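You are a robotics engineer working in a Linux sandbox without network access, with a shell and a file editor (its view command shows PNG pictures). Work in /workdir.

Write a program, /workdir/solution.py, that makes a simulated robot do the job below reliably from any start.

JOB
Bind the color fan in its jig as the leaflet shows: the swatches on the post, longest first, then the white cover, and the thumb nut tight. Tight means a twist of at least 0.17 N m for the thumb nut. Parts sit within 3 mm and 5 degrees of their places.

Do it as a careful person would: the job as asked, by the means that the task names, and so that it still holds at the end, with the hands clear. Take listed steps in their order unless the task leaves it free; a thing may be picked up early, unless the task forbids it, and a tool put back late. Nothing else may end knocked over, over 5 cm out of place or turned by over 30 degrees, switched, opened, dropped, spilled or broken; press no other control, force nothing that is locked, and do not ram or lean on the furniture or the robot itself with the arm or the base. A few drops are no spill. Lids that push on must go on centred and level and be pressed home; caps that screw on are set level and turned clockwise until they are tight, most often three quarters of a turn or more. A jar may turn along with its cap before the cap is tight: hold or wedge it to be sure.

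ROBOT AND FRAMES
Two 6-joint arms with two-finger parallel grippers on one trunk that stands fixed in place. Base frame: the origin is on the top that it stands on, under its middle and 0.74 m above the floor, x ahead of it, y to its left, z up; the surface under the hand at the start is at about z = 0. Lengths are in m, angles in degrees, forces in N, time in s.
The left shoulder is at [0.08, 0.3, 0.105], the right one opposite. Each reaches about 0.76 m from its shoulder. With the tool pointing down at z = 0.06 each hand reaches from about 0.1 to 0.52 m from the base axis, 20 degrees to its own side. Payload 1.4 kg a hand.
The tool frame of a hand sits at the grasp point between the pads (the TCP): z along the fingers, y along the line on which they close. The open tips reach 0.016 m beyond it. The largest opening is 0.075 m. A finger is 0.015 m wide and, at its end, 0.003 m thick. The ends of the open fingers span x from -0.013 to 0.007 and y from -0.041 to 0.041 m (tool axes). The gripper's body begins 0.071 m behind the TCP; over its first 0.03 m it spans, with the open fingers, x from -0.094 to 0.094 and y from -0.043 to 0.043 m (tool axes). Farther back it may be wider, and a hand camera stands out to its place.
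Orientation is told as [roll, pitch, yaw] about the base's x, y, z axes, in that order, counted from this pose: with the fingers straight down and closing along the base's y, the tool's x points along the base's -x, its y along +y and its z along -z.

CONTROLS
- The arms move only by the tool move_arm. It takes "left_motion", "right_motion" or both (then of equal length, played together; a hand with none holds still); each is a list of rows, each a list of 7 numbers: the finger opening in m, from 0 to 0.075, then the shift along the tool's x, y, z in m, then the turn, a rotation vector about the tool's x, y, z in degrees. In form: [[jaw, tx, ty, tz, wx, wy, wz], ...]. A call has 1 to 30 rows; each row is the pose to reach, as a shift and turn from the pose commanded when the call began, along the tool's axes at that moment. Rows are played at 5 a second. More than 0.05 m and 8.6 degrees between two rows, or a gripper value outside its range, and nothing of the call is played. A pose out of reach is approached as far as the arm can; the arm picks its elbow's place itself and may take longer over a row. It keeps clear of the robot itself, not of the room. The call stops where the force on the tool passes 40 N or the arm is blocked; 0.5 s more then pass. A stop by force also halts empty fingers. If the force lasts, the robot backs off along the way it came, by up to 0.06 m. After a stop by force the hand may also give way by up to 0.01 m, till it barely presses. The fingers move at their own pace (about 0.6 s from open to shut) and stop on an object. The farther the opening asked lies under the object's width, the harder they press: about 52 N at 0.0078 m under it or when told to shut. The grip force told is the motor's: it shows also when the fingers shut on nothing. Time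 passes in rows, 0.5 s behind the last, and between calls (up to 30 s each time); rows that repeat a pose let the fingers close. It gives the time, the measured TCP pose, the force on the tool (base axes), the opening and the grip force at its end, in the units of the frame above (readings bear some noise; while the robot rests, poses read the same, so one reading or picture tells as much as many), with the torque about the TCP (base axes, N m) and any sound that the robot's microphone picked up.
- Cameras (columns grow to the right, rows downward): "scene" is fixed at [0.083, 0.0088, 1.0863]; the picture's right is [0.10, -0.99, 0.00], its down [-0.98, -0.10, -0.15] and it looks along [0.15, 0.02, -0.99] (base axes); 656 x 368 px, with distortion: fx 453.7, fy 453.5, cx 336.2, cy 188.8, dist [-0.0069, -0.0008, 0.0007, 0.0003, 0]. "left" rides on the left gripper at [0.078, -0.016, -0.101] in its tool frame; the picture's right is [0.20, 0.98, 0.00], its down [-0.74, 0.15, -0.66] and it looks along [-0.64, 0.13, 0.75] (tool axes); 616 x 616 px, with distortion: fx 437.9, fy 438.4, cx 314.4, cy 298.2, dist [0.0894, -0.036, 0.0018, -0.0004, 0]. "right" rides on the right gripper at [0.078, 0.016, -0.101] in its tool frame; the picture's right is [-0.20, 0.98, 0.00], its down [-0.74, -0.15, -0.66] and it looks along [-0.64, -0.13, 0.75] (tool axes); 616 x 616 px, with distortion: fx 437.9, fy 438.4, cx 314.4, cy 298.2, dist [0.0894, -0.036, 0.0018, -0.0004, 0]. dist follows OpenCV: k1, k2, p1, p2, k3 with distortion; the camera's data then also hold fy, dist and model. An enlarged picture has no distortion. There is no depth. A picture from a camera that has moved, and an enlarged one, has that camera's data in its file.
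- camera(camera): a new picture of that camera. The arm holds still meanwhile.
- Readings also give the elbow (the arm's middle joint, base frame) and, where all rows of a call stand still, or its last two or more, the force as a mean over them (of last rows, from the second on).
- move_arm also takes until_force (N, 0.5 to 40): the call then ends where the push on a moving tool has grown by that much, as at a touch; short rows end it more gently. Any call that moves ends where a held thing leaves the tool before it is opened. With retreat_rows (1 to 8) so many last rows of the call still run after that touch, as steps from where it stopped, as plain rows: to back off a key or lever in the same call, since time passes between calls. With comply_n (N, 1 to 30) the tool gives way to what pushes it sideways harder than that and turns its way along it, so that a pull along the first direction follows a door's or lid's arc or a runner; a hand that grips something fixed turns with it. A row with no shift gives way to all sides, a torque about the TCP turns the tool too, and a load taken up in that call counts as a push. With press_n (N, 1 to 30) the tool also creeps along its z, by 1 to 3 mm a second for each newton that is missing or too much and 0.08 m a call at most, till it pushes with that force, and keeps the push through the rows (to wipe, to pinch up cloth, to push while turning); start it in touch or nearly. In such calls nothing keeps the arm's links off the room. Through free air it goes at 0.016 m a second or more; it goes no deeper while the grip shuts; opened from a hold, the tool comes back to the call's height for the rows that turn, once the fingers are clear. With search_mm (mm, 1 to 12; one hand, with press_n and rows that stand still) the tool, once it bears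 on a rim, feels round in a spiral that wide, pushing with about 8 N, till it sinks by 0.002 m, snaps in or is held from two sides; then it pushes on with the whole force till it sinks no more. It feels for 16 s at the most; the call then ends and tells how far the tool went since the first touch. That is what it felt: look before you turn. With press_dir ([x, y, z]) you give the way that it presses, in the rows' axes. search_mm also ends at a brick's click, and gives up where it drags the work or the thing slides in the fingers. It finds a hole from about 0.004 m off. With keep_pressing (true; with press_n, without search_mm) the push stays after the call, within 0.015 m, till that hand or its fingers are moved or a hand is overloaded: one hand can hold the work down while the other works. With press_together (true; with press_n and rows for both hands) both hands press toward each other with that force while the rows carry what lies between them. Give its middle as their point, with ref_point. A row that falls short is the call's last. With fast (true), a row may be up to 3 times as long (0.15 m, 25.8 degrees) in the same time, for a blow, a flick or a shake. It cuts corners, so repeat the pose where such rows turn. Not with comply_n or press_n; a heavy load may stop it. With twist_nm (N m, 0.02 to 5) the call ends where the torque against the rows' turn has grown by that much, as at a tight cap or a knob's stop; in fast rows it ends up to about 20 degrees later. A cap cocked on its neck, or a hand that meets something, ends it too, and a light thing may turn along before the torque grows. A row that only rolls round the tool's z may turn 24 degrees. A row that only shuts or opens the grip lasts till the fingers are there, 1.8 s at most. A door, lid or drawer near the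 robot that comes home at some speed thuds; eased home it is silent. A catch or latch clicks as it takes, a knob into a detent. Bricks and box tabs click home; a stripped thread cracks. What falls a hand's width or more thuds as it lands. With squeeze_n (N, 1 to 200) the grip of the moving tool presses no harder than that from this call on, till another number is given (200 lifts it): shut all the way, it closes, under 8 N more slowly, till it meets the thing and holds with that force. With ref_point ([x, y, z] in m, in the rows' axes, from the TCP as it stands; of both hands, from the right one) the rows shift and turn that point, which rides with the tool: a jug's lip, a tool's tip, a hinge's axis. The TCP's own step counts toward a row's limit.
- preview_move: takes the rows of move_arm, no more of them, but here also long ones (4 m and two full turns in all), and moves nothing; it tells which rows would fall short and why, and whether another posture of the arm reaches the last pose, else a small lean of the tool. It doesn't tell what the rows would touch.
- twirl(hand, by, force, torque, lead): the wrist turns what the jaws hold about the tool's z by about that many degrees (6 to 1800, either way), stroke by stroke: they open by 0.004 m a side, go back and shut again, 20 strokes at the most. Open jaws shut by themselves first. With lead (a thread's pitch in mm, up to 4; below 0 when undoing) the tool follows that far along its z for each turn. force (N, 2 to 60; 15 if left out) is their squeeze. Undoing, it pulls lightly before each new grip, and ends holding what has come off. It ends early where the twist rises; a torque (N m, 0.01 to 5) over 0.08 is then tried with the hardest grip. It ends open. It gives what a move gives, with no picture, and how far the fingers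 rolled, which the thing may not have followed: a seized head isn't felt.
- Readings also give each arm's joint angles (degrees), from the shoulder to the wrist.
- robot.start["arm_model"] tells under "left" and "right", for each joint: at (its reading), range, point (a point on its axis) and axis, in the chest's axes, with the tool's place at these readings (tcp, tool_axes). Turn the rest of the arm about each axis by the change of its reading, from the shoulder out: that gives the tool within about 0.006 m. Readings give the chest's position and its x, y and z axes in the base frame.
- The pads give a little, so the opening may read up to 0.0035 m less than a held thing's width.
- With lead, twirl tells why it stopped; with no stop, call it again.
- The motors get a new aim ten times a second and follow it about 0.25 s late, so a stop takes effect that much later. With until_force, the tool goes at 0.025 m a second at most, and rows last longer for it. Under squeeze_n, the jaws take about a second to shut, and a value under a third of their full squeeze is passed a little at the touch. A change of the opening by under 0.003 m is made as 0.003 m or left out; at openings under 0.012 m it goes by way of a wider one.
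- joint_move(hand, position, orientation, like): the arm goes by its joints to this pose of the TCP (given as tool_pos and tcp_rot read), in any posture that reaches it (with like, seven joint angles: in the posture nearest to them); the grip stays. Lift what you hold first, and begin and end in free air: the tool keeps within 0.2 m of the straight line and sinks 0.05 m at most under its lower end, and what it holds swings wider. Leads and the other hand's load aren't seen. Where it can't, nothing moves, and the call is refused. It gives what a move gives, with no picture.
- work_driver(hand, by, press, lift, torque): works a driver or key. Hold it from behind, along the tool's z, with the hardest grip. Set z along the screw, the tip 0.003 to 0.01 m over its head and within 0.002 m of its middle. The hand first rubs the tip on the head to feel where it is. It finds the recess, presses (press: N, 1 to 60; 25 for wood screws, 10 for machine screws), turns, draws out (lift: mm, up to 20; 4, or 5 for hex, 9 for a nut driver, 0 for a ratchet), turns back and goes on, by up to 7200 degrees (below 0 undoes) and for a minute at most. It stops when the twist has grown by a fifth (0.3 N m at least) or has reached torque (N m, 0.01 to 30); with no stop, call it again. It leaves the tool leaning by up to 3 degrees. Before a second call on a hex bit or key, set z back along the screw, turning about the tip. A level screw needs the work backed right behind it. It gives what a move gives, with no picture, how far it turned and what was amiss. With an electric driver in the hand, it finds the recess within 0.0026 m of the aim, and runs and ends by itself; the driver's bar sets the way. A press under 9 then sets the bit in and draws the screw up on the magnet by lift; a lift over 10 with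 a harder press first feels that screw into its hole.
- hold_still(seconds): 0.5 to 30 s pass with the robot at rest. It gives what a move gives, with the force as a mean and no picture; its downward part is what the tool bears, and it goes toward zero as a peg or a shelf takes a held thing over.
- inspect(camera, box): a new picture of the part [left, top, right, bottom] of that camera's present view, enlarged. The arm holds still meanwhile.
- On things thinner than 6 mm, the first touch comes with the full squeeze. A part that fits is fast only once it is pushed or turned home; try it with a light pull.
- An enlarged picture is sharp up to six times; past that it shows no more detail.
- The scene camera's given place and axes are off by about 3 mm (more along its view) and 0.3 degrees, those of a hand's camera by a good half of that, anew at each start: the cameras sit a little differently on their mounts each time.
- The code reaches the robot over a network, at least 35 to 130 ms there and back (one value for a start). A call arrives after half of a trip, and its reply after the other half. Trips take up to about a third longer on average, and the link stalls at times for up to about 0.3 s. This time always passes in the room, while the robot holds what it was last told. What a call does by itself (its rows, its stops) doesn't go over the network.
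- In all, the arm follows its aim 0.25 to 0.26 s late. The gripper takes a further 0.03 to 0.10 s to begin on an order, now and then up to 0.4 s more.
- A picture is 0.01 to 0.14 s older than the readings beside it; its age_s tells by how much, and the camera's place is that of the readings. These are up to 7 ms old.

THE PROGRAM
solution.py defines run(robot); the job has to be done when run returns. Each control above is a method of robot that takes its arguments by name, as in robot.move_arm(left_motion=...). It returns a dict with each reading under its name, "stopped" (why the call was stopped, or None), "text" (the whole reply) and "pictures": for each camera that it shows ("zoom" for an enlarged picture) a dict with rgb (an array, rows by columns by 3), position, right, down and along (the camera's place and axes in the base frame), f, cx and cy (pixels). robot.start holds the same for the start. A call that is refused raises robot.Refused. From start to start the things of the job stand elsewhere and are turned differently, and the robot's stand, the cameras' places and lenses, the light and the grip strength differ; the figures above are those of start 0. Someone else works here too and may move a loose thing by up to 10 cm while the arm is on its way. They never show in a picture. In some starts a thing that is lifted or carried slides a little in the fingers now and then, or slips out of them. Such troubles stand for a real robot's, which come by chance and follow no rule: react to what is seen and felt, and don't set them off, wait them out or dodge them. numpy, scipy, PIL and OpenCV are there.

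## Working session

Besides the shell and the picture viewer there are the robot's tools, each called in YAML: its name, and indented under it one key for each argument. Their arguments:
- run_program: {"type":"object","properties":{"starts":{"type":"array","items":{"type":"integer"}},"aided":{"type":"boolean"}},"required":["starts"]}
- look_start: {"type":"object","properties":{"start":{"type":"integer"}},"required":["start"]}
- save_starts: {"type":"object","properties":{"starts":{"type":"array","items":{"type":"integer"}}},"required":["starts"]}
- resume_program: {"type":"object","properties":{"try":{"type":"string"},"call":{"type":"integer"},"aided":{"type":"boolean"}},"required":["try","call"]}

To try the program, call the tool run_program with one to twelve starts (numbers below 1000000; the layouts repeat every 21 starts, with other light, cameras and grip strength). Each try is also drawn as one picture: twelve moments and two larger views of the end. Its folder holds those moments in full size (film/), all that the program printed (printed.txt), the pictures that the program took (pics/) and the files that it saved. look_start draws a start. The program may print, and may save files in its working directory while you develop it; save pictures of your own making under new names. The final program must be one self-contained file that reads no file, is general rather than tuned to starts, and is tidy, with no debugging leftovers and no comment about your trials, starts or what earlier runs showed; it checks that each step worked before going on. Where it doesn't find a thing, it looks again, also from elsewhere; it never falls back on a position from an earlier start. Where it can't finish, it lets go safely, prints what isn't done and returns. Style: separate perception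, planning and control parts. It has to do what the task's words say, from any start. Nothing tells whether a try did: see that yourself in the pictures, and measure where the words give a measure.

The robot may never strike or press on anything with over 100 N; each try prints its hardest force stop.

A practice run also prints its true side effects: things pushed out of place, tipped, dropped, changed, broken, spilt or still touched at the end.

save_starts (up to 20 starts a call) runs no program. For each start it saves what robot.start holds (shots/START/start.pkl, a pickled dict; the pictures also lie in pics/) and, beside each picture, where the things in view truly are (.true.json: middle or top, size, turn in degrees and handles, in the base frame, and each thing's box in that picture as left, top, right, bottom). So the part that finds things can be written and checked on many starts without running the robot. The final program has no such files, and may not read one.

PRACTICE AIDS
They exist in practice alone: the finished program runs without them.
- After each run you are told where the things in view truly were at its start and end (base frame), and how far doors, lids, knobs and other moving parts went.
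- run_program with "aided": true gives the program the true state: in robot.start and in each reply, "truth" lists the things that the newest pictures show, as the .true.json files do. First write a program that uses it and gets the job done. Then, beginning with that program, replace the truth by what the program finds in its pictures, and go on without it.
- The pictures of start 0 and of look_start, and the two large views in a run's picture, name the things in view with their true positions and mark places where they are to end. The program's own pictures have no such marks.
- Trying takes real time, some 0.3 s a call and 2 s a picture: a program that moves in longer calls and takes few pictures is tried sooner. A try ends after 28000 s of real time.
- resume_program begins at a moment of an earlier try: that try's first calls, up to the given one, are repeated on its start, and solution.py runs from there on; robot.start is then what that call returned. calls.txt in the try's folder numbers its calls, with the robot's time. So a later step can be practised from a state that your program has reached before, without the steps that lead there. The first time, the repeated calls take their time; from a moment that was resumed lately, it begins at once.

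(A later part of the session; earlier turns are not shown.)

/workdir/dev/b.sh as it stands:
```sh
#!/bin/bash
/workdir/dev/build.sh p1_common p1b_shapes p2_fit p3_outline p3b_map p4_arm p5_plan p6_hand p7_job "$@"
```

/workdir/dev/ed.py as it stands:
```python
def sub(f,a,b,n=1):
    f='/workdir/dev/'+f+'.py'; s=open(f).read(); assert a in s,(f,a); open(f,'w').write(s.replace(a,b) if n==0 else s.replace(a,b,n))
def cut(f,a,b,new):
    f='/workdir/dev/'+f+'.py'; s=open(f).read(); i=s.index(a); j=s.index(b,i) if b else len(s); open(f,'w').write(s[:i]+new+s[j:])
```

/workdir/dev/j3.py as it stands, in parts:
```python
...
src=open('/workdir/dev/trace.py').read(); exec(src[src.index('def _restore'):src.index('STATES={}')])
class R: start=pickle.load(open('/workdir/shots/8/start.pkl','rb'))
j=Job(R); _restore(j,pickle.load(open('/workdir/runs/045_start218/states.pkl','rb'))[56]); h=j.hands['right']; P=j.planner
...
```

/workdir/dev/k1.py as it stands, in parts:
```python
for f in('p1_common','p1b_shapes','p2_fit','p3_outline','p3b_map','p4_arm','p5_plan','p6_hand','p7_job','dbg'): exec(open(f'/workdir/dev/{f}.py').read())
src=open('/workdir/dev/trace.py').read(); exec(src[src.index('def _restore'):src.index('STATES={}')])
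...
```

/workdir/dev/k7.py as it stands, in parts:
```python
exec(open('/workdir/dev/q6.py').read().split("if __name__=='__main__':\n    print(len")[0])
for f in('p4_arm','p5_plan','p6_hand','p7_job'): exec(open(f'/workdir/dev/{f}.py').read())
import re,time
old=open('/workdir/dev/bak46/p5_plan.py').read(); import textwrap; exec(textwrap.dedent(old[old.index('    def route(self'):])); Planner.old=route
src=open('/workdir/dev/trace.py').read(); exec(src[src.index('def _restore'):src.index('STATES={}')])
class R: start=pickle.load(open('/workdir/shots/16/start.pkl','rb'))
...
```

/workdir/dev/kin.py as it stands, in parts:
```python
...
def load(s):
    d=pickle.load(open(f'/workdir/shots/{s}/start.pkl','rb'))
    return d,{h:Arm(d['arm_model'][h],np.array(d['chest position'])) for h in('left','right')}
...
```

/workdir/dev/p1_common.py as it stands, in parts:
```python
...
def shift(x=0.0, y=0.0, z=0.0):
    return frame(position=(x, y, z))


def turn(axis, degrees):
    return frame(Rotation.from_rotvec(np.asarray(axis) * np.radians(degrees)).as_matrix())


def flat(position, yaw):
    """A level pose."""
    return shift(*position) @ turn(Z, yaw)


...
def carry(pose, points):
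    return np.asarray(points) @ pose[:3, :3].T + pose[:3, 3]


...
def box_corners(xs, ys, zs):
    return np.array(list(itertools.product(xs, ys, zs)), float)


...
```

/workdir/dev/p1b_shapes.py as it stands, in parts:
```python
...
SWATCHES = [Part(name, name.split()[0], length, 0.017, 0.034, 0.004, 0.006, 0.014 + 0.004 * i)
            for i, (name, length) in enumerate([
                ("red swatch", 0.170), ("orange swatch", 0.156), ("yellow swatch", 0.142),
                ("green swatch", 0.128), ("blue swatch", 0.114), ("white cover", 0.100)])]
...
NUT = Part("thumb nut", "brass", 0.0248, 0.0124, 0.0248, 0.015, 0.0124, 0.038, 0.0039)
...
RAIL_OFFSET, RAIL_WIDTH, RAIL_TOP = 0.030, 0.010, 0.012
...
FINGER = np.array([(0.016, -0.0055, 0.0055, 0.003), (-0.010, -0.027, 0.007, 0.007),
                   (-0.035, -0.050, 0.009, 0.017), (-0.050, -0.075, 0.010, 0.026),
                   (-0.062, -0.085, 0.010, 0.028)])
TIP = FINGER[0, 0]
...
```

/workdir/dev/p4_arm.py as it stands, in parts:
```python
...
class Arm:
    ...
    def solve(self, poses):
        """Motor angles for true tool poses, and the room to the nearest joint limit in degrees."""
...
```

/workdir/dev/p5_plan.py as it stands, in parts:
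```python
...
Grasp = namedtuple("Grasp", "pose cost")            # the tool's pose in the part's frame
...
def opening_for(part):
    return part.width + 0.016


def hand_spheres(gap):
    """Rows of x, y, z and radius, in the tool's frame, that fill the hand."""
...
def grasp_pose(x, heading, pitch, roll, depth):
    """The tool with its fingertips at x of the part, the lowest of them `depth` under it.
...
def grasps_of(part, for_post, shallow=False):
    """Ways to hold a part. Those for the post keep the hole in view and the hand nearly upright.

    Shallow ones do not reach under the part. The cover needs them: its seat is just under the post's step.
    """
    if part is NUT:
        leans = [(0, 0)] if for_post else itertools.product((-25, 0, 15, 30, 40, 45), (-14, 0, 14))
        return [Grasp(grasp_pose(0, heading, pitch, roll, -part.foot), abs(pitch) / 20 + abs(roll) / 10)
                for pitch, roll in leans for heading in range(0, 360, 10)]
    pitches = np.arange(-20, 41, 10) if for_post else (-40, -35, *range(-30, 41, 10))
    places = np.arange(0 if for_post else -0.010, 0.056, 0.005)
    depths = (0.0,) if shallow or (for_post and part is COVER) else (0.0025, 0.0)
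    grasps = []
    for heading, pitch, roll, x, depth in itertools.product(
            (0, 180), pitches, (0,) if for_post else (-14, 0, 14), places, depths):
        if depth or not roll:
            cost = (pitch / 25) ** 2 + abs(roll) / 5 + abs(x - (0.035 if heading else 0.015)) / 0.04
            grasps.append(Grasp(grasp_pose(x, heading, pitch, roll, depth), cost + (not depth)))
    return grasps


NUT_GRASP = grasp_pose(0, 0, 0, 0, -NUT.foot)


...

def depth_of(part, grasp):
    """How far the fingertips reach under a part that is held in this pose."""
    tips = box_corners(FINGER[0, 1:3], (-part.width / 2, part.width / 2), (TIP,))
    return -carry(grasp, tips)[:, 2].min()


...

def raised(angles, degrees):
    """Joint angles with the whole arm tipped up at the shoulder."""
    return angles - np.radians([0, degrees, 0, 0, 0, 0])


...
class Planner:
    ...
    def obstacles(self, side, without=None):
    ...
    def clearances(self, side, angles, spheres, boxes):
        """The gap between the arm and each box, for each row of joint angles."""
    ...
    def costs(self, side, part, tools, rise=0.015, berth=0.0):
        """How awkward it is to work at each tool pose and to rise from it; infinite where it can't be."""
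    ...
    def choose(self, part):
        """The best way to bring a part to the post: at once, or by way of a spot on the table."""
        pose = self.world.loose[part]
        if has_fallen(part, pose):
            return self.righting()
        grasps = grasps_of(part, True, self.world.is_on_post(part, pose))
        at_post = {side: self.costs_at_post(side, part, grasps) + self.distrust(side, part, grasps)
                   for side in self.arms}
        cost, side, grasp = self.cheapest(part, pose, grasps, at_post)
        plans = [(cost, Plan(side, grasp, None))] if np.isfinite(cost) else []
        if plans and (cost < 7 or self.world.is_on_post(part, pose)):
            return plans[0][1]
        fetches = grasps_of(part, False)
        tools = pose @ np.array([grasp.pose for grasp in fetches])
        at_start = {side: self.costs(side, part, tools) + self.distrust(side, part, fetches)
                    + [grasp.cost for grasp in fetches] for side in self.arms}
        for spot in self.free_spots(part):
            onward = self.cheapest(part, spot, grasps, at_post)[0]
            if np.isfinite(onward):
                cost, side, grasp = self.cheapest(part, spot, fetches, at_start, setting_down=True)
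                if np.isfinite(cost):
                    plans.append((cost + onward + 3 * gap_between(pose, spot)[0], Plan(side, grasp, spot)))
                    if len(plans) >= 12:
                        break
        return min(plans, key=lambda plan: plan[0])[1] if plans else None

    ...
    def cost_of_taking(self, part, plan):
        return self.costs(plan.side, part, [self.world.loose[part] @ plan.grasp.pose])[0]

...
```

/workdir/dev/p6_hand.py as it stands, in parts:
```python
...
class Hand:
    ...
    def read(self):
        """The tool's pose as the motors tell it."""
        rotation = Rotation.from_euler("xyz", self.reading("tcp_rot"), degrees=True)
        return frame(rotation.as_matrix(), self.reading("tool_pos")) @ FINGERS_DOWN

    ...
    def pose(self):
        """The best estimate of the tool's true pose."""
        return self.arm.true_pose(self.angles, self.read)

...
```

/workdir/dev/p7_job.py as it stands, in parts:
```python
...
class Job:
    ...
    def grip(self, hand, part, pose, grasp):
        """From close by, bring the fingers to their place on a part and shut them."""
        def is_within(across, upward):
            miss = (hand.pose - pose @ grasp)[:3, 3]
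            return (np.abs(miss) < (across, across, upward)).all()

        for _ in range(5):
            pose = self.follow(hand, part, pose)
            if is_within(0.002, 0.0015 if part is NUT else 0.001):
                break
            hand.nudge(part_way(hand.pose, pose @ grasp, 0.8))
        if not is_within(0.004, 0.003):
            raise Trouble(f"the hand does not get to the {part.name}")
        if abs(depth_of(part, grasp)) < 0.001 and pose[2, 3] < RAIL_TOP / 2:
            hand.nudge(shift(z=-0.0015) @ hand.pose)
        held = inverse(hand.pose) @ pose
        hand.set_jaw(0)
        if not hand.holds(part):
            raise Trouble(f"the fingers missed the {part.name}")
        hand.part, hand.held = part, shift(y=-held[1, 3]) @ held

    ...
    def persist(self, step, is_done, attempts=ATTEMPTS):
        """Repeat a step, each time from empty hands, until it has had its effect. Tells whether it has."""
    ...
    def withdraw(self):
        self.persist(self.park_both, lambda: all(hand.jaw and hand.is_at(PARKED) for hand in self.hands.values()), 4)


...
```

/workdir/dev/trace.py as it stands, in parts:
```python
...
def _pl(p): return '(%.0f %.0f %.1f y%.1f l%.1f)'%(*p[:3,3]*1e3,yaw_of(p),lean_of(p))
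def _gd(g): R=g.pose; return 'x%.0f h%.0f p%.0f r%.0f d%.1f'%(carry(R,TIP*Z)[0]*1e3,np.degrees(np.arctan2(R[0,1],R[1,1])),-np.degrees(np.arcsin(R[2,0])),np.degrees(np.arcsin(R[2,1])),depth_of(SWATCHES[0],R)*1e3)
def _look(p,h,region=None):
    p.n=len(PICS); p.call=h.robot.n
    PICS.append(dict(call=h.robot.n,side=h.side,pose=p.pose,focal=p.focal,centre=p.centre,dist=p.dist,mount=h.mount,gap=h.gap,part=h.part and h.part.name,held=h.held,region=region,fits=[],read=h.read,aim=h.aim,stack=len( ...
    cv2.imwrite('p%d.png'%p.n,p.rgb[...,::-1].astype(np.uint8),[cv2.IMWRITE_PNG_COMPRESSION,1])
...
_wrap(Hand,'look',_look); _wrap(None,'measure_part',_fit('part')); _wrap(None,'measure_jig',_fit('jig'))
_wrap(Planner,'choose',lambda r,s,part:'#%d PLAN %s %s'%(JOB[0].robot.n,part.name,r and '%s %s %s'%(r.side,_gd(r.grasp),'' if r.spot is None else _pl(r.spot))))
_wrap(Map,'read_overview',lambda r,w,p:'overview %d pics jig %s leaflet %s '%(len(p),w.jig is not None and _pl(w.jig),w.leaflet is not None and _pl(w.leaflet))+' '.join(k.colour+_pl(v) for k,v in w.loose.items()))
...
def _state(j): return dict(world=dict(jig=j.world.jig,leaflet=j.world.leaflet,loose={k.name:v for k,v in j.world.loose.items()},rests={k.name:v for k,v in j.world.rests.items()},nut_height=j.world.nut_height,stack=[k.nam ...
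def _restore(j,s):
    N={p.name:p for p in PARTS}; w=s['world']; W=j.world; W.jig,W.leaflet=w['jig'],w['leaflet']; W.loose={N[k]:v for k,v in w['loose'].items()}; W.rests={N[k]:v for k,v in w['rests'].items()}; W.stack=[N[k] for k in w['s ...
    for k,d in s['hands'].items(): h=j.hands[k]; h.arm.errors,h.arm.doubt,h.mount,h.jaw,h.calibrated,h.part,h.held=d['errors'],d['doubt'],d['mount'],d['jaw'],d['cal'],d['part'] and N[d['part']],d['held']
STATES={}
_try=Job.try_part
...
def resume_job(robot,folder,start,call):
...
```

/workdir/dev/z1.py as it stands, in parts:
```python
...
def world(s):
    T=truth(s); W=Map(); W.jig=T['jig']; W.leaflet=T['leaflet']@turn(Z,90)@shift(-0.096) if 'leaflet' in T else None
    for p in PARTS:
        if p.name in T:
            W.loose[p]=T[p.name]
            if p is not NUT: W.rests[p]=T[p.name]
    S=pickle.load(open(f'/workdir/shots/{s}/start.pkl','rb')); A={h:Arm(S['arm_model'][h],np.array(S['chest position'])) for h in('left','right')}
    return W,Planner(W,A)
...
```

```bash
cd /workdir; mkdir -p dev/bak47; cp dev/p*_*.py dev/bak47/; ls dev/e*.py; tail -12 dev/trace.py; cat $(ls -t dev/e[0-9]*.py | head -2); python - <<'E'
exec(open('/workdir/dev/ed.py').read())
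sub('p5_plan','''    places = np.arange(0 if for_post else -0.010, 0.056, 0.005)
''','''    places = np.arange(0, 0.056, 0.005) if for_post else np.arange(-0.010, part.length - part.back - 0.008, 0.005)
''')
sub('p5_plan','''NUT_GRASP = grasp_pose(0, 0, 0, 0, -NUT.foot)
''','''def fetching_grasps(part, pose):
    """Ways to hold a part only to move it. A swatch that lies rolled is taken as if flat, at its lower edge."""
    roll = 0.0 if part is NUT else np.arcsin(pose[2, 1])
    level = turn(X, -np.degrees(roll)) @ shift(z=-part.width / 2 * abs(np.sin(roll)))
    return [Grasp(level @ grasp.pose, grasp.cost) for grasp in grasps_of(part, False)]


NUT_GRASP = grasp_pose(0, 0, 0, 0, -NUT.foot)
''')
sub('p5_plan','fetches = grasps_of(part, False)','fetches = fetching_grasps(part, pose)')
sub('p7_job','''        if abs(depth_of(part, grasp)) < 0.001 and pose[2, 3] < RAIL_TOP / 2:
''','''        if part is not NUT and depth_of(part, pose @ grasp) > -RAIL_TOP / 2:  # feel for the table
''')
E
cat > dev/k8.py <<'E'
for f in('p1_common','p1b_shapes','p2_fit','p3_outline','p3b_map','p4_arm','p5_plan','p6_hand','p7_job','dbg'): exec(open(f'/workdir/dev/{f}.py').read())
import time
src=open('/workdir/dev/trace.py').read(); exec(src[src.index('def _restore'):src.index('STATES={}')]); exec(src[src.index('def _fs'):src.index('def _look')])
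class R: start=pickle.load(open('/workdir/shots/8/start.pkl','rb'))
S=pickle.load(open('/workdir/runs/047_start238/states.pkl','rb')); print(list(S))
j=Job(R); P=j.planner; part=SWATCHES[1]
for k in S:
    _restore(j,S[k])
    if part in j.world.loose and k>60:
        t=time.time(); r=P.choose(part); print(k,_pl(j.world.loose[part]),r and '%s %s %s'%(r.side,_gd(r.grasp),'' if r.spot is None else _pl(r.spot)),r and '%.1f'%P.cost_of_taking(part,r),'%.1fs'%(time.time()-t))
E
python dev/k8.py
```

```text
dev/e1.py
dev/e10.py
dev/e11.py
dev/e12.py
dev/e13.py
dev/e14.py
dev/e15.py
dev/e16.py
dev/e17.py
dev/e2.py
dev/e3.py
dev/e4.py
dev/e5.py
dev/e6.py
dev/e7.py
dev/e8.py
dev/e9.py
dev/ed.py
    except BaseException: traceback.print_exc(file=sys.stdout)
    finally:
        pickle.dump(PICS,open('pics.pkl','wb')); pickle.dump(STATES,open('states.pkl','wb')); print('real time %.0f'%(time.time()-t0)); sys.stdout=out
        print(''.join(l[:200] for l in open('log.txt').readlines()[-3:]))
def resume_job(robot,folder,start,call):
    S=pickle.load(open(f'/workdir/shots/{start}/start.pkl','rb')); now={k:v for k,v in robot.start.items() if k not in('pictures','arm_model')}
    R=Spy(robot); R.start=S; j=Job(R); s=pickle.load(open(f'/workdir/runs/{folder}/states.pkl','rb'))[call]; _restore(j,s)
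    for h in j.hands.values(): h.readings.update(now); h.aim=h.read
    if 'left_tool_pos' not in now: h.readings.update(R.hold_still(seconds=0.5))
    for h in j.hands.values(): h.aim=h.read
    if 'aim' in s: j.hands[s['side']].aim=s['aim']
    return j,s

def _run(robot):
    j,s=resume_job(robot.r,'031_start61',61,224); h=j.hands['right']; jig=s['jig']; h.aim=shift(-0.0003,-0.0011,-0.0003)@h.read
    j.world.nut_height=0.038; h.free_twists=[0.07]*5; h.lead=0
    exec('try: j.bind(h,jig)\nexcept Trouble: j.persist(functools.partial(j.try_part,NUT),lambda:NUT in j.world.stack,3)',dict(globals(),j=j,h=h,jig=jig)); j.withdraw()
    sys.stdout.flush(); print(''.join(l[:130]+'\n' for l in open('log.txt').read().split('\n')),file=sys.__stdout__)

def _run(robot):
    j,s=resume_job(robot.r,'031_start61',61,224); h=j.hands['right']; jig=s['jig']; h.aim=shift(-0.0003,-0.0011,-0.0003)@h.read
    j.world.nut_height=0.038; h.free_twists=[0.07]*5; h.lead=0
    def truth():
        t=robot.r.camera(camera='right').get('truth')
        t=t['things'] if isinstance(t,dict) else t
        print('   TRUTH',[(x['name'][:9],x['centre'],x['tilt']) for x in t if x['name'] in('red swatch','thumb nut','fan back cover')])
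    h.ease(); jig=j.view_jig(h,jig); truth(); aim=shift(z=-0.002)@h.aim
    for reach in (0.004,0.006,0.008,0.010,0.012):
        h.play([shift(*-reach*jig[:3,0])@aim]*2); print('reach',reach,_on(0,h,jig),h.reading('force')); jig=j.view_jig(h,jig); truth()
    h.play([shift(*-share*reach*jig[:3,0])@aim for share in (0.6,0.25)]); jig=j.view_jig(h,jig); truth()
    h.set_jaw(opening_for(NUT)); h.glide(shift(z=ABOVE_POST - carry(h.pose, TIP * Z)[2]) @ h.pose); j.is_seated(h,NUT,jig); truth()
    sys.stdout.flush(); print(''.join(l[:170]+'\n' for l in open('log.txt').read().split('\n')),file=sys.__stdout__)
[12, 42, 63, 69, 91, 96, 130, 132, 281, 285, 318, 323, 357, 506, 510, 514, 547, 583]
63 (365 85 0.0 y-100.9 l0.0) left x15 h0 p10 r0 d-0.0  0.7 0.4s
69 (414 163 7.4 y-114.7 l22.3) None None 12.6s
91 (418 164 0.0 y-116.4 l0.0) left x40 h0 p20 r0 d-0.0  3.7 0.3s
130 (430 168 0.0 y-130.8 l0.0) right x45 h-180 p30 r0 d-0.0  2.6 0.3s
281 (353 80 0.0 y49.3 l0.0) left x15 h0 p10 r0 d-0.0  0.7 0.3s
318 (430 168 0.0 y-130.8 l0.0) right x45 h-180 p30 r0 d-0.0  2.7 0.3s
506 (353 81 0.0 y49.3 l0.0) left x15 h0 p10 r0 d-0.0  0.7 0.3s
510 (421 153 7.5 y-130.5 l25.8) None None 11.6s
```

```bash
cd /workdir; cat > dev/k9.py <<'E'
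exec(open('/workdir/dev/k8.py').read().split('for k in S:')[0])
for k in (69,510):
    _restore(j,S[k]); pose=j.world.loose[part]; F=fetching_grasps(part,pose); tools=pose@np.array([g.pose for g in F])
    print('roll',np.degrees(np.arcsin(pose[2,1])),'pitch',np.degrees(np.arcsin(pose[2,0])),'corners z',(carry(pose,box_corners((-0.017,0.139),(-0.017,0.017),(0,)))[:,2]*1e3).round(1))
    for side in P.arms:
        c=P.costs(side,part,tools); ok=np.flatnonzero(np.isfinite(c)); print(side,len(ok),[(_gd(F[i]),round(c[i],1)) for i in ok[np.argsort(c[ok])][:5]])
        a,room=P.arms[side].solve(tools); sph=np.vstack([hand_spheres(part.width), hand_spheres(opening_for(part))]); B=P.obstacles(side,part); r=room>3.5
        g=P.clearances(side,a[r],sph,B); best=np.argsort(-g.min(1))[:4]
        for b in best: print('   ',_gd(F[np.flatnonzero(r)[b]]),[(i,round(x*1e3,1)) for i,x in enumerate(g[b]) if x<0.003])
E
python dev/k9.py
```

```text
[12, 42, 63, 69, 91, 96, 130, 132, 281, 285, 318, 323, 357, 506, 510, 514, 547, 583]
roll -22.256102937176546 pitch -0.29273668278187936 corners z [13.9  1.  13.1  0.2]
left 207 [('x75 h-180 p18 r-22 d12.4', np.float64(0.5)), ('x80 h-180 p18 r-22 d12.4', np.float64(0.5)), ('x85 h-180 p18 r-22 d12.4', np.float64(0.5)), ('x90 h-180 p18 r-22 d12.4', np.float64(0.6)), ('x95 h-180 p18 r-22 d12.4', np.float64(0.6))]
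    x10 h-180 p37 r-22 d12.4 [(0, np.float64(1.4))]
    x15 h-180 p37 r-22 d12.4 [(0, np.float64(1.4))]
    x20 h-180 p37 r-22 d12.4 [(0, np.float64(1.3))]
    x10 h-180 p28 r-22 d12.4 [(0, np.float64(1.3)), (4, np.float64(2.7))]
right 46 [('x75 h-180 p18 r-22 d12.4', np.float64(0.5)), ('x100 h-180 p28 r-22 d12.4', np.float64(0.5)), ('x80 h-180 p18 r-22 d12.4', np.float64(0.5)), ('x105 h-180 p28 r-22 d12.4', np.float64(0.5)), ('x85 h-180 p18 r-22 d12.4', np.float64(0.5))]
    x10 h-180 p37 r-22 d12.4 [(0, np.float64(1.4))]
    x15 h-180 p37 r-22 d12.4 [(0, np.float64(1.3))]
    x20 h-180 p37 r-22 d12.4 [(0, np.float64(1.3))]
    x10 h-180 p28 r-22 d12.4 [(0, np.float64(1.3)), (4, np.float64(2.7))]
roll -25.830154697159628 pitch 0.5402111607730394 corners z [14.7 -0.1 16.2  1.4]
left 197 [('x130 h-180 p27 r-26 d14.1', np.float64(0.3)), ('x120 h-180 p35 r-26 d14.1', np.float64(0.3)), ('x125 h-180 p27 r-26 d14.1', np.float64(0.3)), ('x115 h-180 p35 r-26 d14.1', np.float64(0.3)), ('x120 h-180 p27 r-26 d14.1', np.float64(0.3))]
    x130 h-180 p35 r-26 d14.1 [(0, np.float64(1.8))]
    x125 h-180 p35 r-26 d14.1 [(0, np.float64(1.8))]
    x130 h-180 p27 r-26 d14.1 [(0, np.float64(1.8))]
    x120 h-180 p35 r-26 d14.1 [(0, np.float64(1.7))]
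right 75 [('x130 h-180 p35 r-26 d14.1', np.float64(0.3)), ('x125 h-180 p35 r-26 d14.1', np.float64(0.3)), ('x130 h-180 p27 r-26 d14.1', np.float64(0.3)), ('x120 h-180 p35 r-26 d14.1', np.float64(0.3)), ('x125 h-180 p27 r-26 d14.1', np.float64(0.3))]
    x130 h-180 p35 r-26 d14.1 [(0, np.float64(1.8))]
    x125 h-180 p35 r-26 d14.1 [(0, np.float64(1.8))]
    x130 h-180 p27 r-26 d14.1 [(0, np.float64(1.8))]
    x120 h-180 p35 r-26 d14.1 [(0, np.float64(1.7))]
```

```bash
cd /workdir; python - <<'E'
exec(open('/workdir/dev/ed.py').read())
cut('p5_plan','def depth_of(part, grasp):','def raised(','''def depth_of(part, grasp, opened_by=0.0):
    """How far the fingertips reach under a part that is held in this pose."""
    half = part.width / 2 + opened_by
    return -carry(grasp, box_corners(FINGER[0, 1:3], (-half, half), (TIP,)))[:, 2].min()


def letting_go(part, grasp):
    """The tool's pose over a part's place in which the opening fingertips stay just clear of what lies below."""
    return shift(z=max(0.0, depth_of(part, grasp, 0.011) + 0.0005)) @ grasp


''')
E
grep -n -A12 "^def letting_go" dev/p5_plan.py; python dev/k8.py; cat > dev/e18.py <<'E'

def _run(robot):
    j,s=resume_job(robot.r,'047_start238',238,96); part=SWATCHES[1]; j.world.loose[part]=flat((0.418,0.150,0.0047),-130.7)@turn(X,-25.9)
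    j.persist(functools.partial(j.try_part,part),lambda:part in j.world.stack,8); j.withdraw()
    sys.stdout.flush(); print(''.join(l[:130]+'\n' for l in open('log.txt').read().split('\n')),file=sys.__stdout__)
E
dev/b.sh dbg trace e18
```

```text
109:def letting_go(part, grasp):
110-    """The tool's pose over a part's place in which the opening fingertips stay just clear of what lies below."""
111-    return shift(z=max(0.0, depth_of(part, grasp, 0.011) + 0.0005)) @ grasp
112-
113-
114-def raised(angles, degrees):
115-    """Joint angles with the whole arm tipped up at the shoulder."""
116-    return angles - np.radians([0, degrees, 0, 0, 0, 0])
117-
118-
119-def distances(points, obstacle):
120-    """Signed distances from points to a box."""
121-    beyond = np.abs(carry(obstacle.inverse, points)) - obstacle.half
[12, 42, 63, 69, 91, 96, 130, 132, 281, 285, 318, 323, 357, 506, 510, 514, 547, 583]
63 (365 85 0.0 y-100.9 l0.0) left x15 h0 p10 r0 d-0.0  0.7 0.4s
69 (414 163 7.4 y-114.7 l22.3) right x70 h-180 p18 r-22 d12.4 (410 0 0.0 y-90.0 l0.0) 0.6 5.3s
91 (418 164 0.0 y-116.4 l0.0) left x40 h0 p20 r0 d-0.0  3.7 0.4s
130 (430 168 0.0 y-130.8 l0.0) right x45 h-180 p30 r0 d-0.0  2.6 0.3s
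281 (353 80 0.0 y49.3 l0.0) left x15 h0 p10 r0 d-0.0  0.7 0.3s
318 (430 168 0.0 y-130.8 l0.0) right x45 h-180 p30 r0 d-0.0  2.7 0.3s
506 (353 81 0.0 y49.3 l0.0) left x15 h0 p10 r0 d-0.0  0.7 0.3s
510 (421 153 7.5 y-130.5 l25.8) right x75 h-180 p18 r-26 d14.1 (410 0 0.0 y-90.0 l0.0) 0.5 5.6s
built 2333
```

resume_program:
  try: "047_start238"
  call: 96

```text
start 238: the program ran to its end; ended at 751 s after 263 calls; force stops 0; side effects: none; picture: runs/049_start238/film.png
truly, at the start (base frame, m): red swatch middle [0.371, -0.387, 0.014], turned -115.0 degrees; orange swatch middle [0.374, 0.151, 0.014], turned -115.0 degrees; yellow swatch middle [0.25, 0.208, 0.014], turned -115.0 degrees; green swatch middle [0.433, -0.416, 0.014], turned -115.0 degrees; blue swatch middle [0.312, 0.18, 0.014], turned -115.0 degrees; fan front cover middle [0.31, -0.358, 0.014], turned -115.0 degrees; thumb nut middle [0.236, 0.029, 0.008], turned 109.0 degrees; drying rest middle [0.371, -0.387, 0.006], turned -115.0 degrees; drying rest middle [0.312, 0.18, 0.006], turned -115.0 degrees; fan back cover middle [0.318, -0.1, 0.028], turned -90.0 degrees; fan leaflet middle [0.574, -0.023, 0.133], turned -80.0 degrees
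truly, at the end (base frame, m): red swatch middle [0.318, -0.094, 0.016], turned -90.0 degrees; orange swatch middle [0.391, 0.097, 0.01], turned -131.0 degrees; yellow swatch middle [0.249, 0.209, 0.014], turned -114.0 degrees; green swatch middle [0.433, -0.416, 0.014], turned -115.0 degrees; blue swatch middle [0.311, 0.181, 0.014], turned -114.0 degrees; fan front cover middle [0.31, -0.358, 0.014], turned -115.0 degrees; thumb nut middle [0.236, 0.029, 0.008], turned 109.0 degrees; drying rest middle [0.371, -0.387, 0.006], turned -115.0 degrees; drying rest middle [0.311, 0.181, 0.006], turned -114.0 degrees
19 0.0 y-90.0 l0.0) leaflet (468 -36 0.0 y9.9 l0.0) yellow(268 260 12.0 y-115.0 l0.0) green(444 -367 12.
#32 searched orange swatch jig (309 -19 0.0 y-90.0 l0.0) yellow(269 267 12.0 y-115.0 l0.0) green(444 -367 12.0 y-115.0 l0.0) blue(
#32 PLAN orange swatch right x50 h-180 p20 r0 d2.5 
 locate p11 None
 false lead orange swatch [381.  87.  14.]
Trouble: the orange swatch is not where it was seen.
overview 5 pics jig (309 -19 0.0 y-90.0 l0.0) leaflet (468 -36 0.0 y9.9 l0.0) yellow(269 267 12.0 y-115.0 l0.0) green(444 -367 12.
overview 5 pics jig (309 -19 0.0 y-90.0 l0.0) leaflet (468 -36 0.0 y9.9 l0.0) yellow(223 163 12.0 y67.0 l0.0) green(444 -367 12.0 
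#181 searched orange swatch jig (309 -19 0.0 y-90.0 l0.0) yellow(269 279 12.0 y-111.0 l0.0) green(444 -367 12.0 y-115.0 l0.0) blue
#181 PLAN orange swatch right x35 h-180 p30 r0 d2.5 
 locate p73 (353 80 -0.3 y49.2 l2.7) 0.96 en 4/5 si 91/94
Trouble: the orange swatch has to be taken in another way.
#183 PLAN orange swatch left x15 h0 p10 r0 d-0.0 
 locate p74 (422 154 -1.1 y-130.6 l0.8) 1.00 en 6/6 si 127/127
Trouble: the orange swatch has to be taken in another way.
#187 PLAN orange swatch right x40 h-180 p20 r0 d-0.0 
 locate p75 None
 false lead orange swatch [383. 108.   2.]
Trouble: the orange swatch is not where it was seen.
overview 5 pics jig (309 -19 0.0 y-90.0 l0.0) leaflet (468 -36 0.0 y9.9 l0.0) yellow(269 279 12.0 y-111.0 l0.0) green(444 -367 12.
#223 searched orange swatch jig (309 -19 0.0 y-90.0 l0.0) yellow(269 266 12.0 y-115.0 l0.0) green(444 -367 12.0 y-115.0 l0.0) blue
#223 PLAN orange swatch right x50 h-180 p20 r0 d2.5 
 locate p87 (430 168 2.4 y-130.7 l0.4) 1.00 en 4/4 si 96/96
Trouble: the orange swatch has to be taken in another way.
#225 PLAN orange swatch right x105 h-180 p10 r-0 d0.0 (410 0 0.0 y-90.0 l0.0)
 locate p88 None
 false lead orange swatch [390. 121.   2.]
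Trouble: the orange swatch is not where it was seen.
overview 5 pics jig (309 -19 0.0 y-90.0 l0.0) leaflet (468 -36 0.0 y9.9 l0.0) yellow(269 266 12.0 y-115.0 l0.0) green(444 -367 12.
#259 searched orange swatch jig (309 -19 0.0 y-90.0 l0.0) yellow(271 270 12.0 y-115.0 l0.0) green(444 -367 12.0 y-115.0 l0.0) blue
#259 PLAN orange swatch right x50 h-180 p20 r0 d2.5 
 locate p100 (430 168 0.7 y-130.8 l0.6) 0.99 en 3/4 si 98/98
Trouble: the orange swatch has to be taken in another way.


 locate p100 (430 168 0.7 y-130.8 l0.6) 0.99 en 3/4 si 98/98
Trouble: the orange swatch has to be taken in another way.
real time 471
```

```bash
cd /workdir; head -12 runs/049_start238/log.txt | cut -c1-150; python - <<'E'
import cv2,numpy as np
r='runs/049_start238/'
hs=[cv2.resize(cv2.imread(r+f'p{n}.png'),(450,450)) for n in (0,11,73,74,75,87,88,100)]
cv2.imwrite('m.png',np.vstack([np.hstack(hs[:4]),np.hstack(hs[4:])]))
E
cat dev/v.py; grep -n "^def part_outline" -A22 dev/p3_outline.py | cut -d- -f2-; grep -n "^def swatch_outline" -A40 dev/p3_outline.py | cut -d- -f2-
```

```text
#0 PLAN orange swatch None
 false lead orange swatch [379. 103.   6.]
Trouble: the orange swatch lies where no hand can take it.
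overview 5 pics jig (309 -19 0.0 y-90.0 l0.0) leaflet (468 -36 0.0 y9.9 l0.0) yellow(268 260 12.0 y-115.0 l0.0) green(444 -367 12.0 y-115.0 l0.0) blue
#32 searched orange swatch jig (309 -19 0.0 y-90.0 l0.0) yellow(269 267 12.0 y-115.0 l0.0) green(444 -367 12.0 y-115.0 l0.0) blue(324 231 12.0 y-114.0
#32 PLAN orange swatch right x50 h-180 p20 r0 d2.5 
 locate p11 None
 false lead orange swatch [381.  87.  14.]
Trouble: the orange swatch is not where it was seen.
overview 5 pics jig (309 -19 0.0 y-90.0 l0.0) leaflet (468 -36 0.0 y9.9 l0.0) yellow(269 267 12.0 y-115.0 l0.0) green(444 -367 12.0 y-115.0 l0.0) blue
overview 5 pics jig (309 -19 0.0 y-90.0 l0.0) leaflet (468 -36 0.0 y9.9 l0.0) yellow(223 163 12.0 y67.0 l0.0) green(444 -367 12.0 y-115.0 l0.0) blue(3
#181 searched orange swatch jig (309 -19 0.0 y-90.0 l0.0) yellow(269 279 12.0 y-111.0 l0.0) green(444 -367 12.0 y-115.0 l0.0) blue(324 233 12.0 y-114.
# usage: v.py run n n n ...  (draws logged fits); suffix r = raw
for f in('p1_common','p1b_shapes','p2_fit','p3_outline','p3b_map','dbg'): exec(open(f'/workdir/dev/{f}.py').read())
import glob
PN={p.name:p for p in PARTS}
def rundir(a): return '/workdir/runs/'+a if os.path.isdir('/workdir/runs/'+a) else sorted(glob.glob('/workdir/runs/'+a+'*'))[-1]
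_C={}
def pics(run):
    if run not in _C: _C[run]=pickle.load(open(run+'/pics.pkl','rb'))
    return _C[run]
def load(run,n):
    e=pics(run)[n]; p=Picture.__new__(Picture); p.rgb=cv2.imread(f'{run}/p{n}.png')[...,::-1].astype(np.float32); p.pose=e['pose']; p.focal=e['focal']; p.centre=e['centre']; p.dist=e['dist']; p.hidden=np.zeros(p.rgb.shape[:2],np.uint8)
    p.hidden=p.covered_by([carry(inverse(e['mount']),b) for b in gripper_bodies(e['gap'])],0.0015); p.table=e.get('table'); return p,e
if __name__=='__main__':
    run=rundir(sys.argv[1]); ims=[]
    for a in sys.argv[2:]:
        n=int(a.strip('r')); p,e=load(run,n); im=p.rgb[...,::-1].astype(np.uint8).copy()
        if 'r' not in a:
            im=draw(p,np.eye(4),lambda e,r:[]); hid=p.hidden
            for name,pose in dict(e['fits']).items():
                rel=inverse(p.pose)@pose
                if name=='jig': im=draw(p,rel,jig_outline,im=im,col=(255,255,0),hidden=hid)
                else:
                    im=draw(p,rel,part_outline(PN[name],p.table_colour),im=im)
                    if e['part']: hid=p.covered_by([carry(rel,body_of(PN[name]))],0.001)
        cv2.putText(im,'p%d'%n,(5,20),0,0.7,(0,255,255),2); ims.append(im)
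    sheet(ims,3 if len(ims)!=4 else 2)
171:def part_outline(part, table):
    return nut_outline(table) if part is NUT else swatch_outline(part, table)


def colour_share(picture, part, pose, table):
    """The share of a part that has the part's colour, of what is in view."""
    points, outward = rim_of(part)
    inner = carry(pose, points - 0.004 * outward + (part.foot + part.height) / 2 * Z)
    pixels = picture.pixels(inner)
    seen = picture.shows(pixels) & (inner[:, 2] > 0.02)
    if seen.sum() < 8:
        return 0.0
    colours = picture.colours(pixels[seen]) / table
    if part.colour == "white":
        _, saturation, value = hsv_of(colours)
        return np.mean((saturation < 0.25) & (value > 0.5))
    return evidence(part.colour, colours, 0.1).mean()


# --------------------------------------------------------------------------------------
# Perception: finding things from above
# --------------------------------------------------------------------------------------

148:def swatch_outline(part, table):
    """A swatch's silhouette, found by its colour; from close by also its top face and its hole."""
    def tint(colours):
        return paleness(colours) if part.colour == "white" else evidence(part.colour, colours / table, 0.1)

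    points, outward = rim_of(part)
    along = np.cross(Z, outward)
    ends = np.abs(outward[:, 0]) > 0.5
    top = points + part.height * Z

    def outline(eye, reach):
        facing = np.sum(unit(eye - points) * outward, 1)
        fine = reach < 0.0015
        rim = Edges("side", np.where(facing[:, None] > 0, points, top), along, outward, contrast if fine else tint)
        edges = [some_edges(rim, ~ends), some_edges(rim, ends)._replace(name="end")]
        if fine:
            edges.append(some_edges(Edges("brink", top, along, outward, contrast), facing > 0.5))
            if unit(eye - part.height * Z)[2] > 0.08:
                edges.append(ring_edges("hole", part.height * Z, HOLE_RADIUS, contrast, True, 24))
        return edges
    return outline


def part_outline(part, table):
    return nut_outline(table) if part is NUT else swatch_outline(part, table)


def colour_share(picture, part, pose, table):
    """The share of a part that has the part's colour, of what is in view."""
    points, outward = rim_of(part)
    inner = carry(pose, points - 0.004 * outward + (part.foot + part.height) / 2 * Z)
    pixels = picture.pixels(inner)
    seen = picture.shows(pixels) & (inner[:, 2] > 0.02)
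    if seen.sum() < 8:
        return 0.0
    colours = picture.colours(pixels[seen]) / table
    if part.colour == "white":
        _, saturation, value = hsv_of(colours)
        return np.mean((saturation < 0.25) & (value > 0.5))
    return evidence(part.colour, colours, 0.1).mean()
```

View /workdir/m.png

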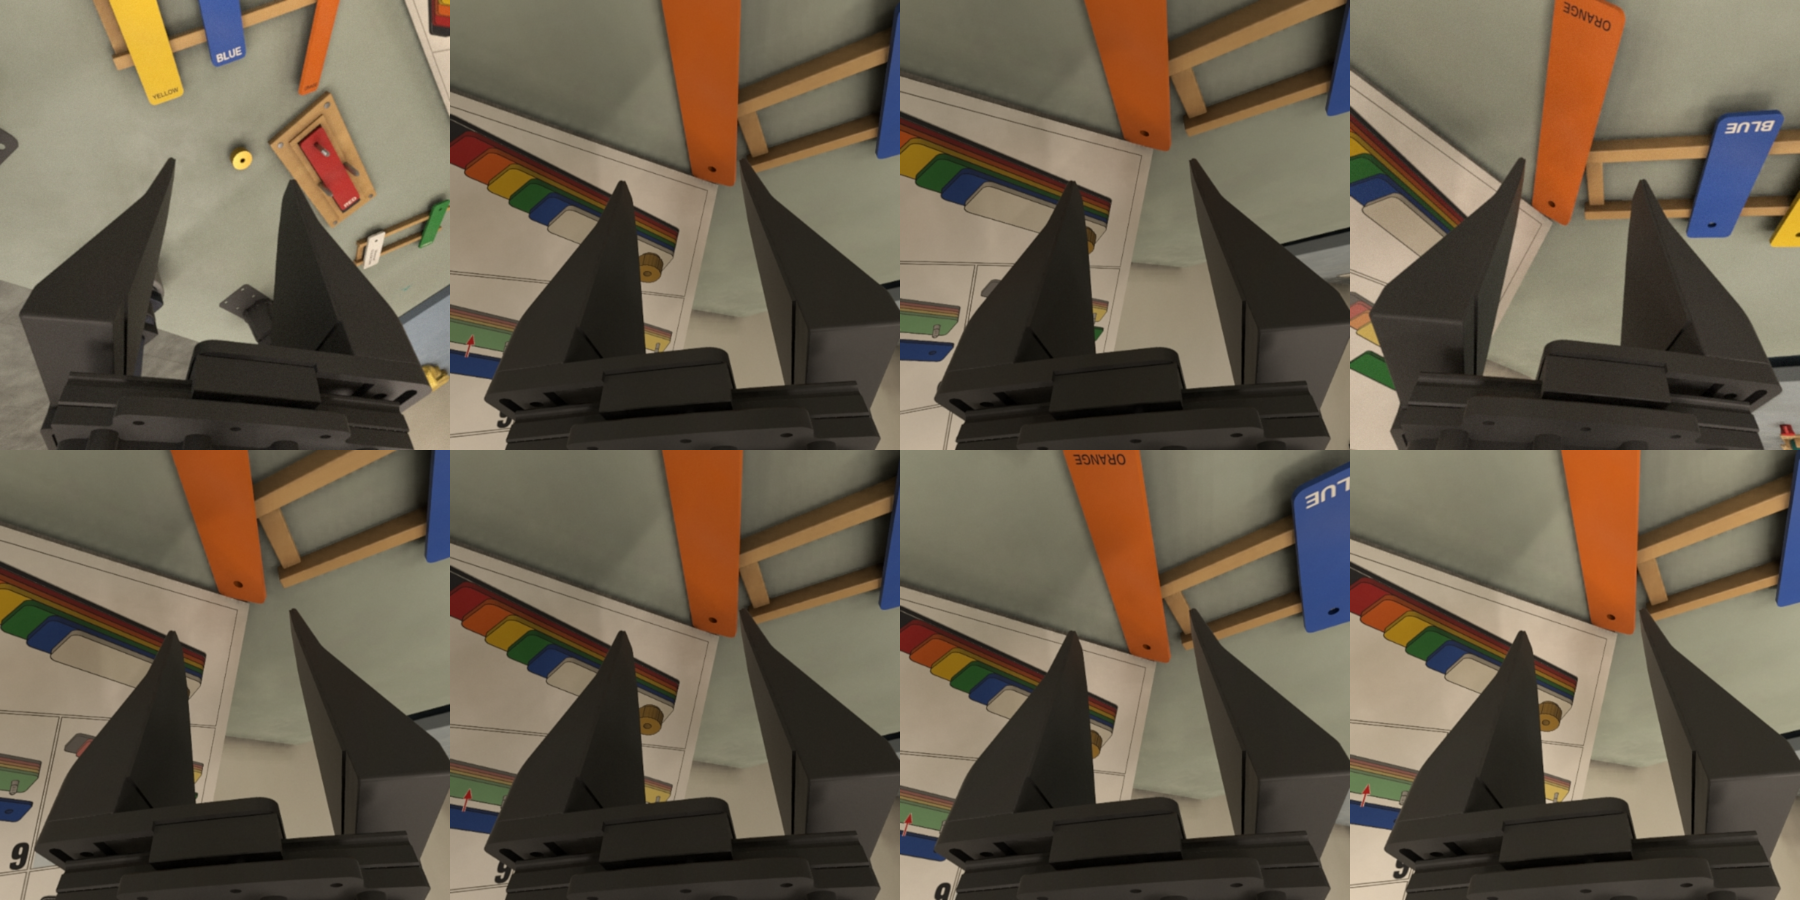

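```bash
cd /workdir; grep -n "def hide" -A8 dev/p2_fit.py; grep -n "^import\|^from" dev/p1_common.py; grep -n "^def grounded" -A8 dev/p*.py | cut -d- -f3-; grep -n "^def at_rest" -A14 dev/p*.py | cut -d- -f3-; grep -n "^class TopView" -A40 dev/p3_outline.py | cut -d- -f2-; grep -n "^class Picture" -A30 dev/p2_fit.py | cut -d- -f2-
```

```text
49:    def hide(self, bodies, margin):
50-        """Mark convex bodies, given in the map's frame, as hidden."""
51-        self.hidden = self.covered_by([carry(inverse(self.pose), b) for b in bodies], margin)
52-
53-    def covered_by(self, bodies, margin=0.0):
54-        """`hidden` with convex bodies added, each given by points in the camera's frame."""
55-        mask = self.hidden.copy()
56-        for body in bodies:
57-            body = body[body[:, 2] > 0.01]
7:import functools
8:import heapq
9:import itertools
10:from collections import namedtuple
12:import cv2
13:import numpy as np
14:from scipy.spatial.transform import Rotation
dev/p1b_shapes.py:84:def grounded(part, pose):
    """A pose, moved up or down until the part touches the table."""
    return shift(z=-carry(pose, body_of(part))[:, 2].min()) @ pose


def at_rest(part, pose):
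    """How a part comes to lie on the table from this pose; the nut also rests on its rim or upside down."""
    lean = lean_of(pose)
    settling = turn(unit(np.cross(Z, pose[:3, 2])), (90 * round(lean / 90) if part is NUT else 0) - lean)
dev/p1b_shapes.py:89:def at_rest(part, pose):
    """How a part comes to lie on the table from this pose; the nut also rests on its rim or upside down."""
    lean = lean_of(pose)
    settling = turn(unit(np.cross(Z, pose[:3, 2])), (90 * round(lean / 90) if part is NUT else 0) - lean)
    middle = shift(*carry(pose, middle_of(part)))
    return grounded(part, middle @ settling @ inverse(middle) @ pose)


def leaflet_body():
    section = [(0, 0), LEAFLET_TOP, (LEAFLET_DEPTH, 0)]
    return np.array([(x, side * LEAFLET_WIDTH / 2, z) for x, z in section for side in (-1, 1)])


def gripper_bodies(gap):
    """Convex bodies, in the tool's frame, that cover the fingers and their slide."""
194:class TopView:
    """Pictures laid onto a square of a level plane, in colours relative to the table's."""

    def __init__(self, pictures, tables, centre, reach, pitch):
        self.pitch, self.height = pitch, centre[2]
        self.corner = np.array(centre[:2]) - reach
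        steps = np.arange(0, 2 * reach, pitch)
        grid = np.dstack([*np.meshgrid(steps, steps), 0 * np.add.outer(steps, steps)])
        grid += [*self.corner, self.height]
        self.colours = np.ones(grid.shape, np.float32)
        self.seen = np.zeros(grid.shape[:2], bool)
        for picture, table in zip(pictures, tables):
            points = carry(inverse(picture.pose), grid)
            pixels = picture.pixels(points)
            fresh = picture.shows(pixels) & (points[..., 2] > 0.02) & ~self.seen
            self.colours[fresh] = picture.colours(pixels)[fresh] / table
            self.seen |= fresh

    def cells(self, points):
        return (np.asarray(points)[..., :2] - self.corner) / self.pitch

    def sample(self, layer, points):
        cells = self.cells(points).astype(np.float32).reshape(-1, points.shape[-2], 2)
        found = cv2.remap(layer.astype(np.float32), cells, None, cv2.INTER_LINEAR)
        return found.reshape(points.shape[:-1])

    def ignore(self, points):
        """Count the convex area round these points as not seen."""
        mask = np.ones(self.seen.shape, np.uint8)
        cv2.fillConvexPoly(mask, cv2.convexHull(np.rint(self.cells(points)).astype(np.int32)), 0)
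        self.seen &= mask > 0

    def layer(self, name):
        """The evidence for a colour; white is told against the brightness round about."""
        colours = self.colours
        if name == "white":
            _, saturation, value = hsv_of(colours)
            grey, size = np.float32(self.seen & (saturation < 0.2)), (int(0.12 / self.pitch),) * 2
            usual = (cv2.blur(value * grey, size) + 0.01) / (cv2.blur(grey, size) + 0.01)
            light = cv2.medianBlur(np.clip(100 * np.where(grey, value, usual), 30, 255).astype(np.uint8),
                                   int(0.045 / self.pitch) * 2 + 1)
5:class Picture:
    """A picture with its camera; `hidden` marks the pixels that the robot itself covers."""

    def __init__(self, data):
        self.rgb = np.ascontiguousarray(data["rgb"], np.float32)
        axes = np.array([data["right"], data["down"], data["along"]]).T
        self.pose = frame(Rotation.from_matrix(axes).as_matrix(), data["position"])
        self.focal = np.array([data["f"], data.get("fy", data["f"])])
        self.centre = np.array([data["cx"], data["cy"]])
        self.dist = data.get("dist")
        self.hidden = np.zeros(self.rgb.shape[:2], np.uint8)

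    def pixels(self, points):
        """Where points, given in the camera's frame, appear."""
        xy = points[..., :2] / np.maximum(points[..., 2:], 1e-3)
        if self.dist is not None:
            k1, k2, p1, p2, k3 = self.dist
            x, y = xy[..., 0], xy[..., 1]
            r2 = np.minimum(x * x + y * y, 1.5)
            gain = 1 + r2 * (k1 + r2 * (k2 + r2 * k3))
            xy = np.stack([x * gain + 2 * p1 * x * y + p2 * (r2 + 2 * x * x),
                           y * gain + p1 * (r2 + 2 * y * y) + 2 * p2 * x * y], -1)
        return np.clip(xy * self.focal + self.centre, -2e4, 2e4)

    def colours(self, pixels):
        grid = pixels.reshape(len(pixels), -1, 2).astype(np.float32)
        found = cv2.remap(self.rgb, grid, None, cv2.INTER_LINEAR, borderMode=cv2.BORDER_REPLICATE)
        return found.reshape(pixels.shape[:-1] + (3,))

    def shows(self, pixels, hidden=None):
        hidden = self.hidden if hidden is None else hidden
```

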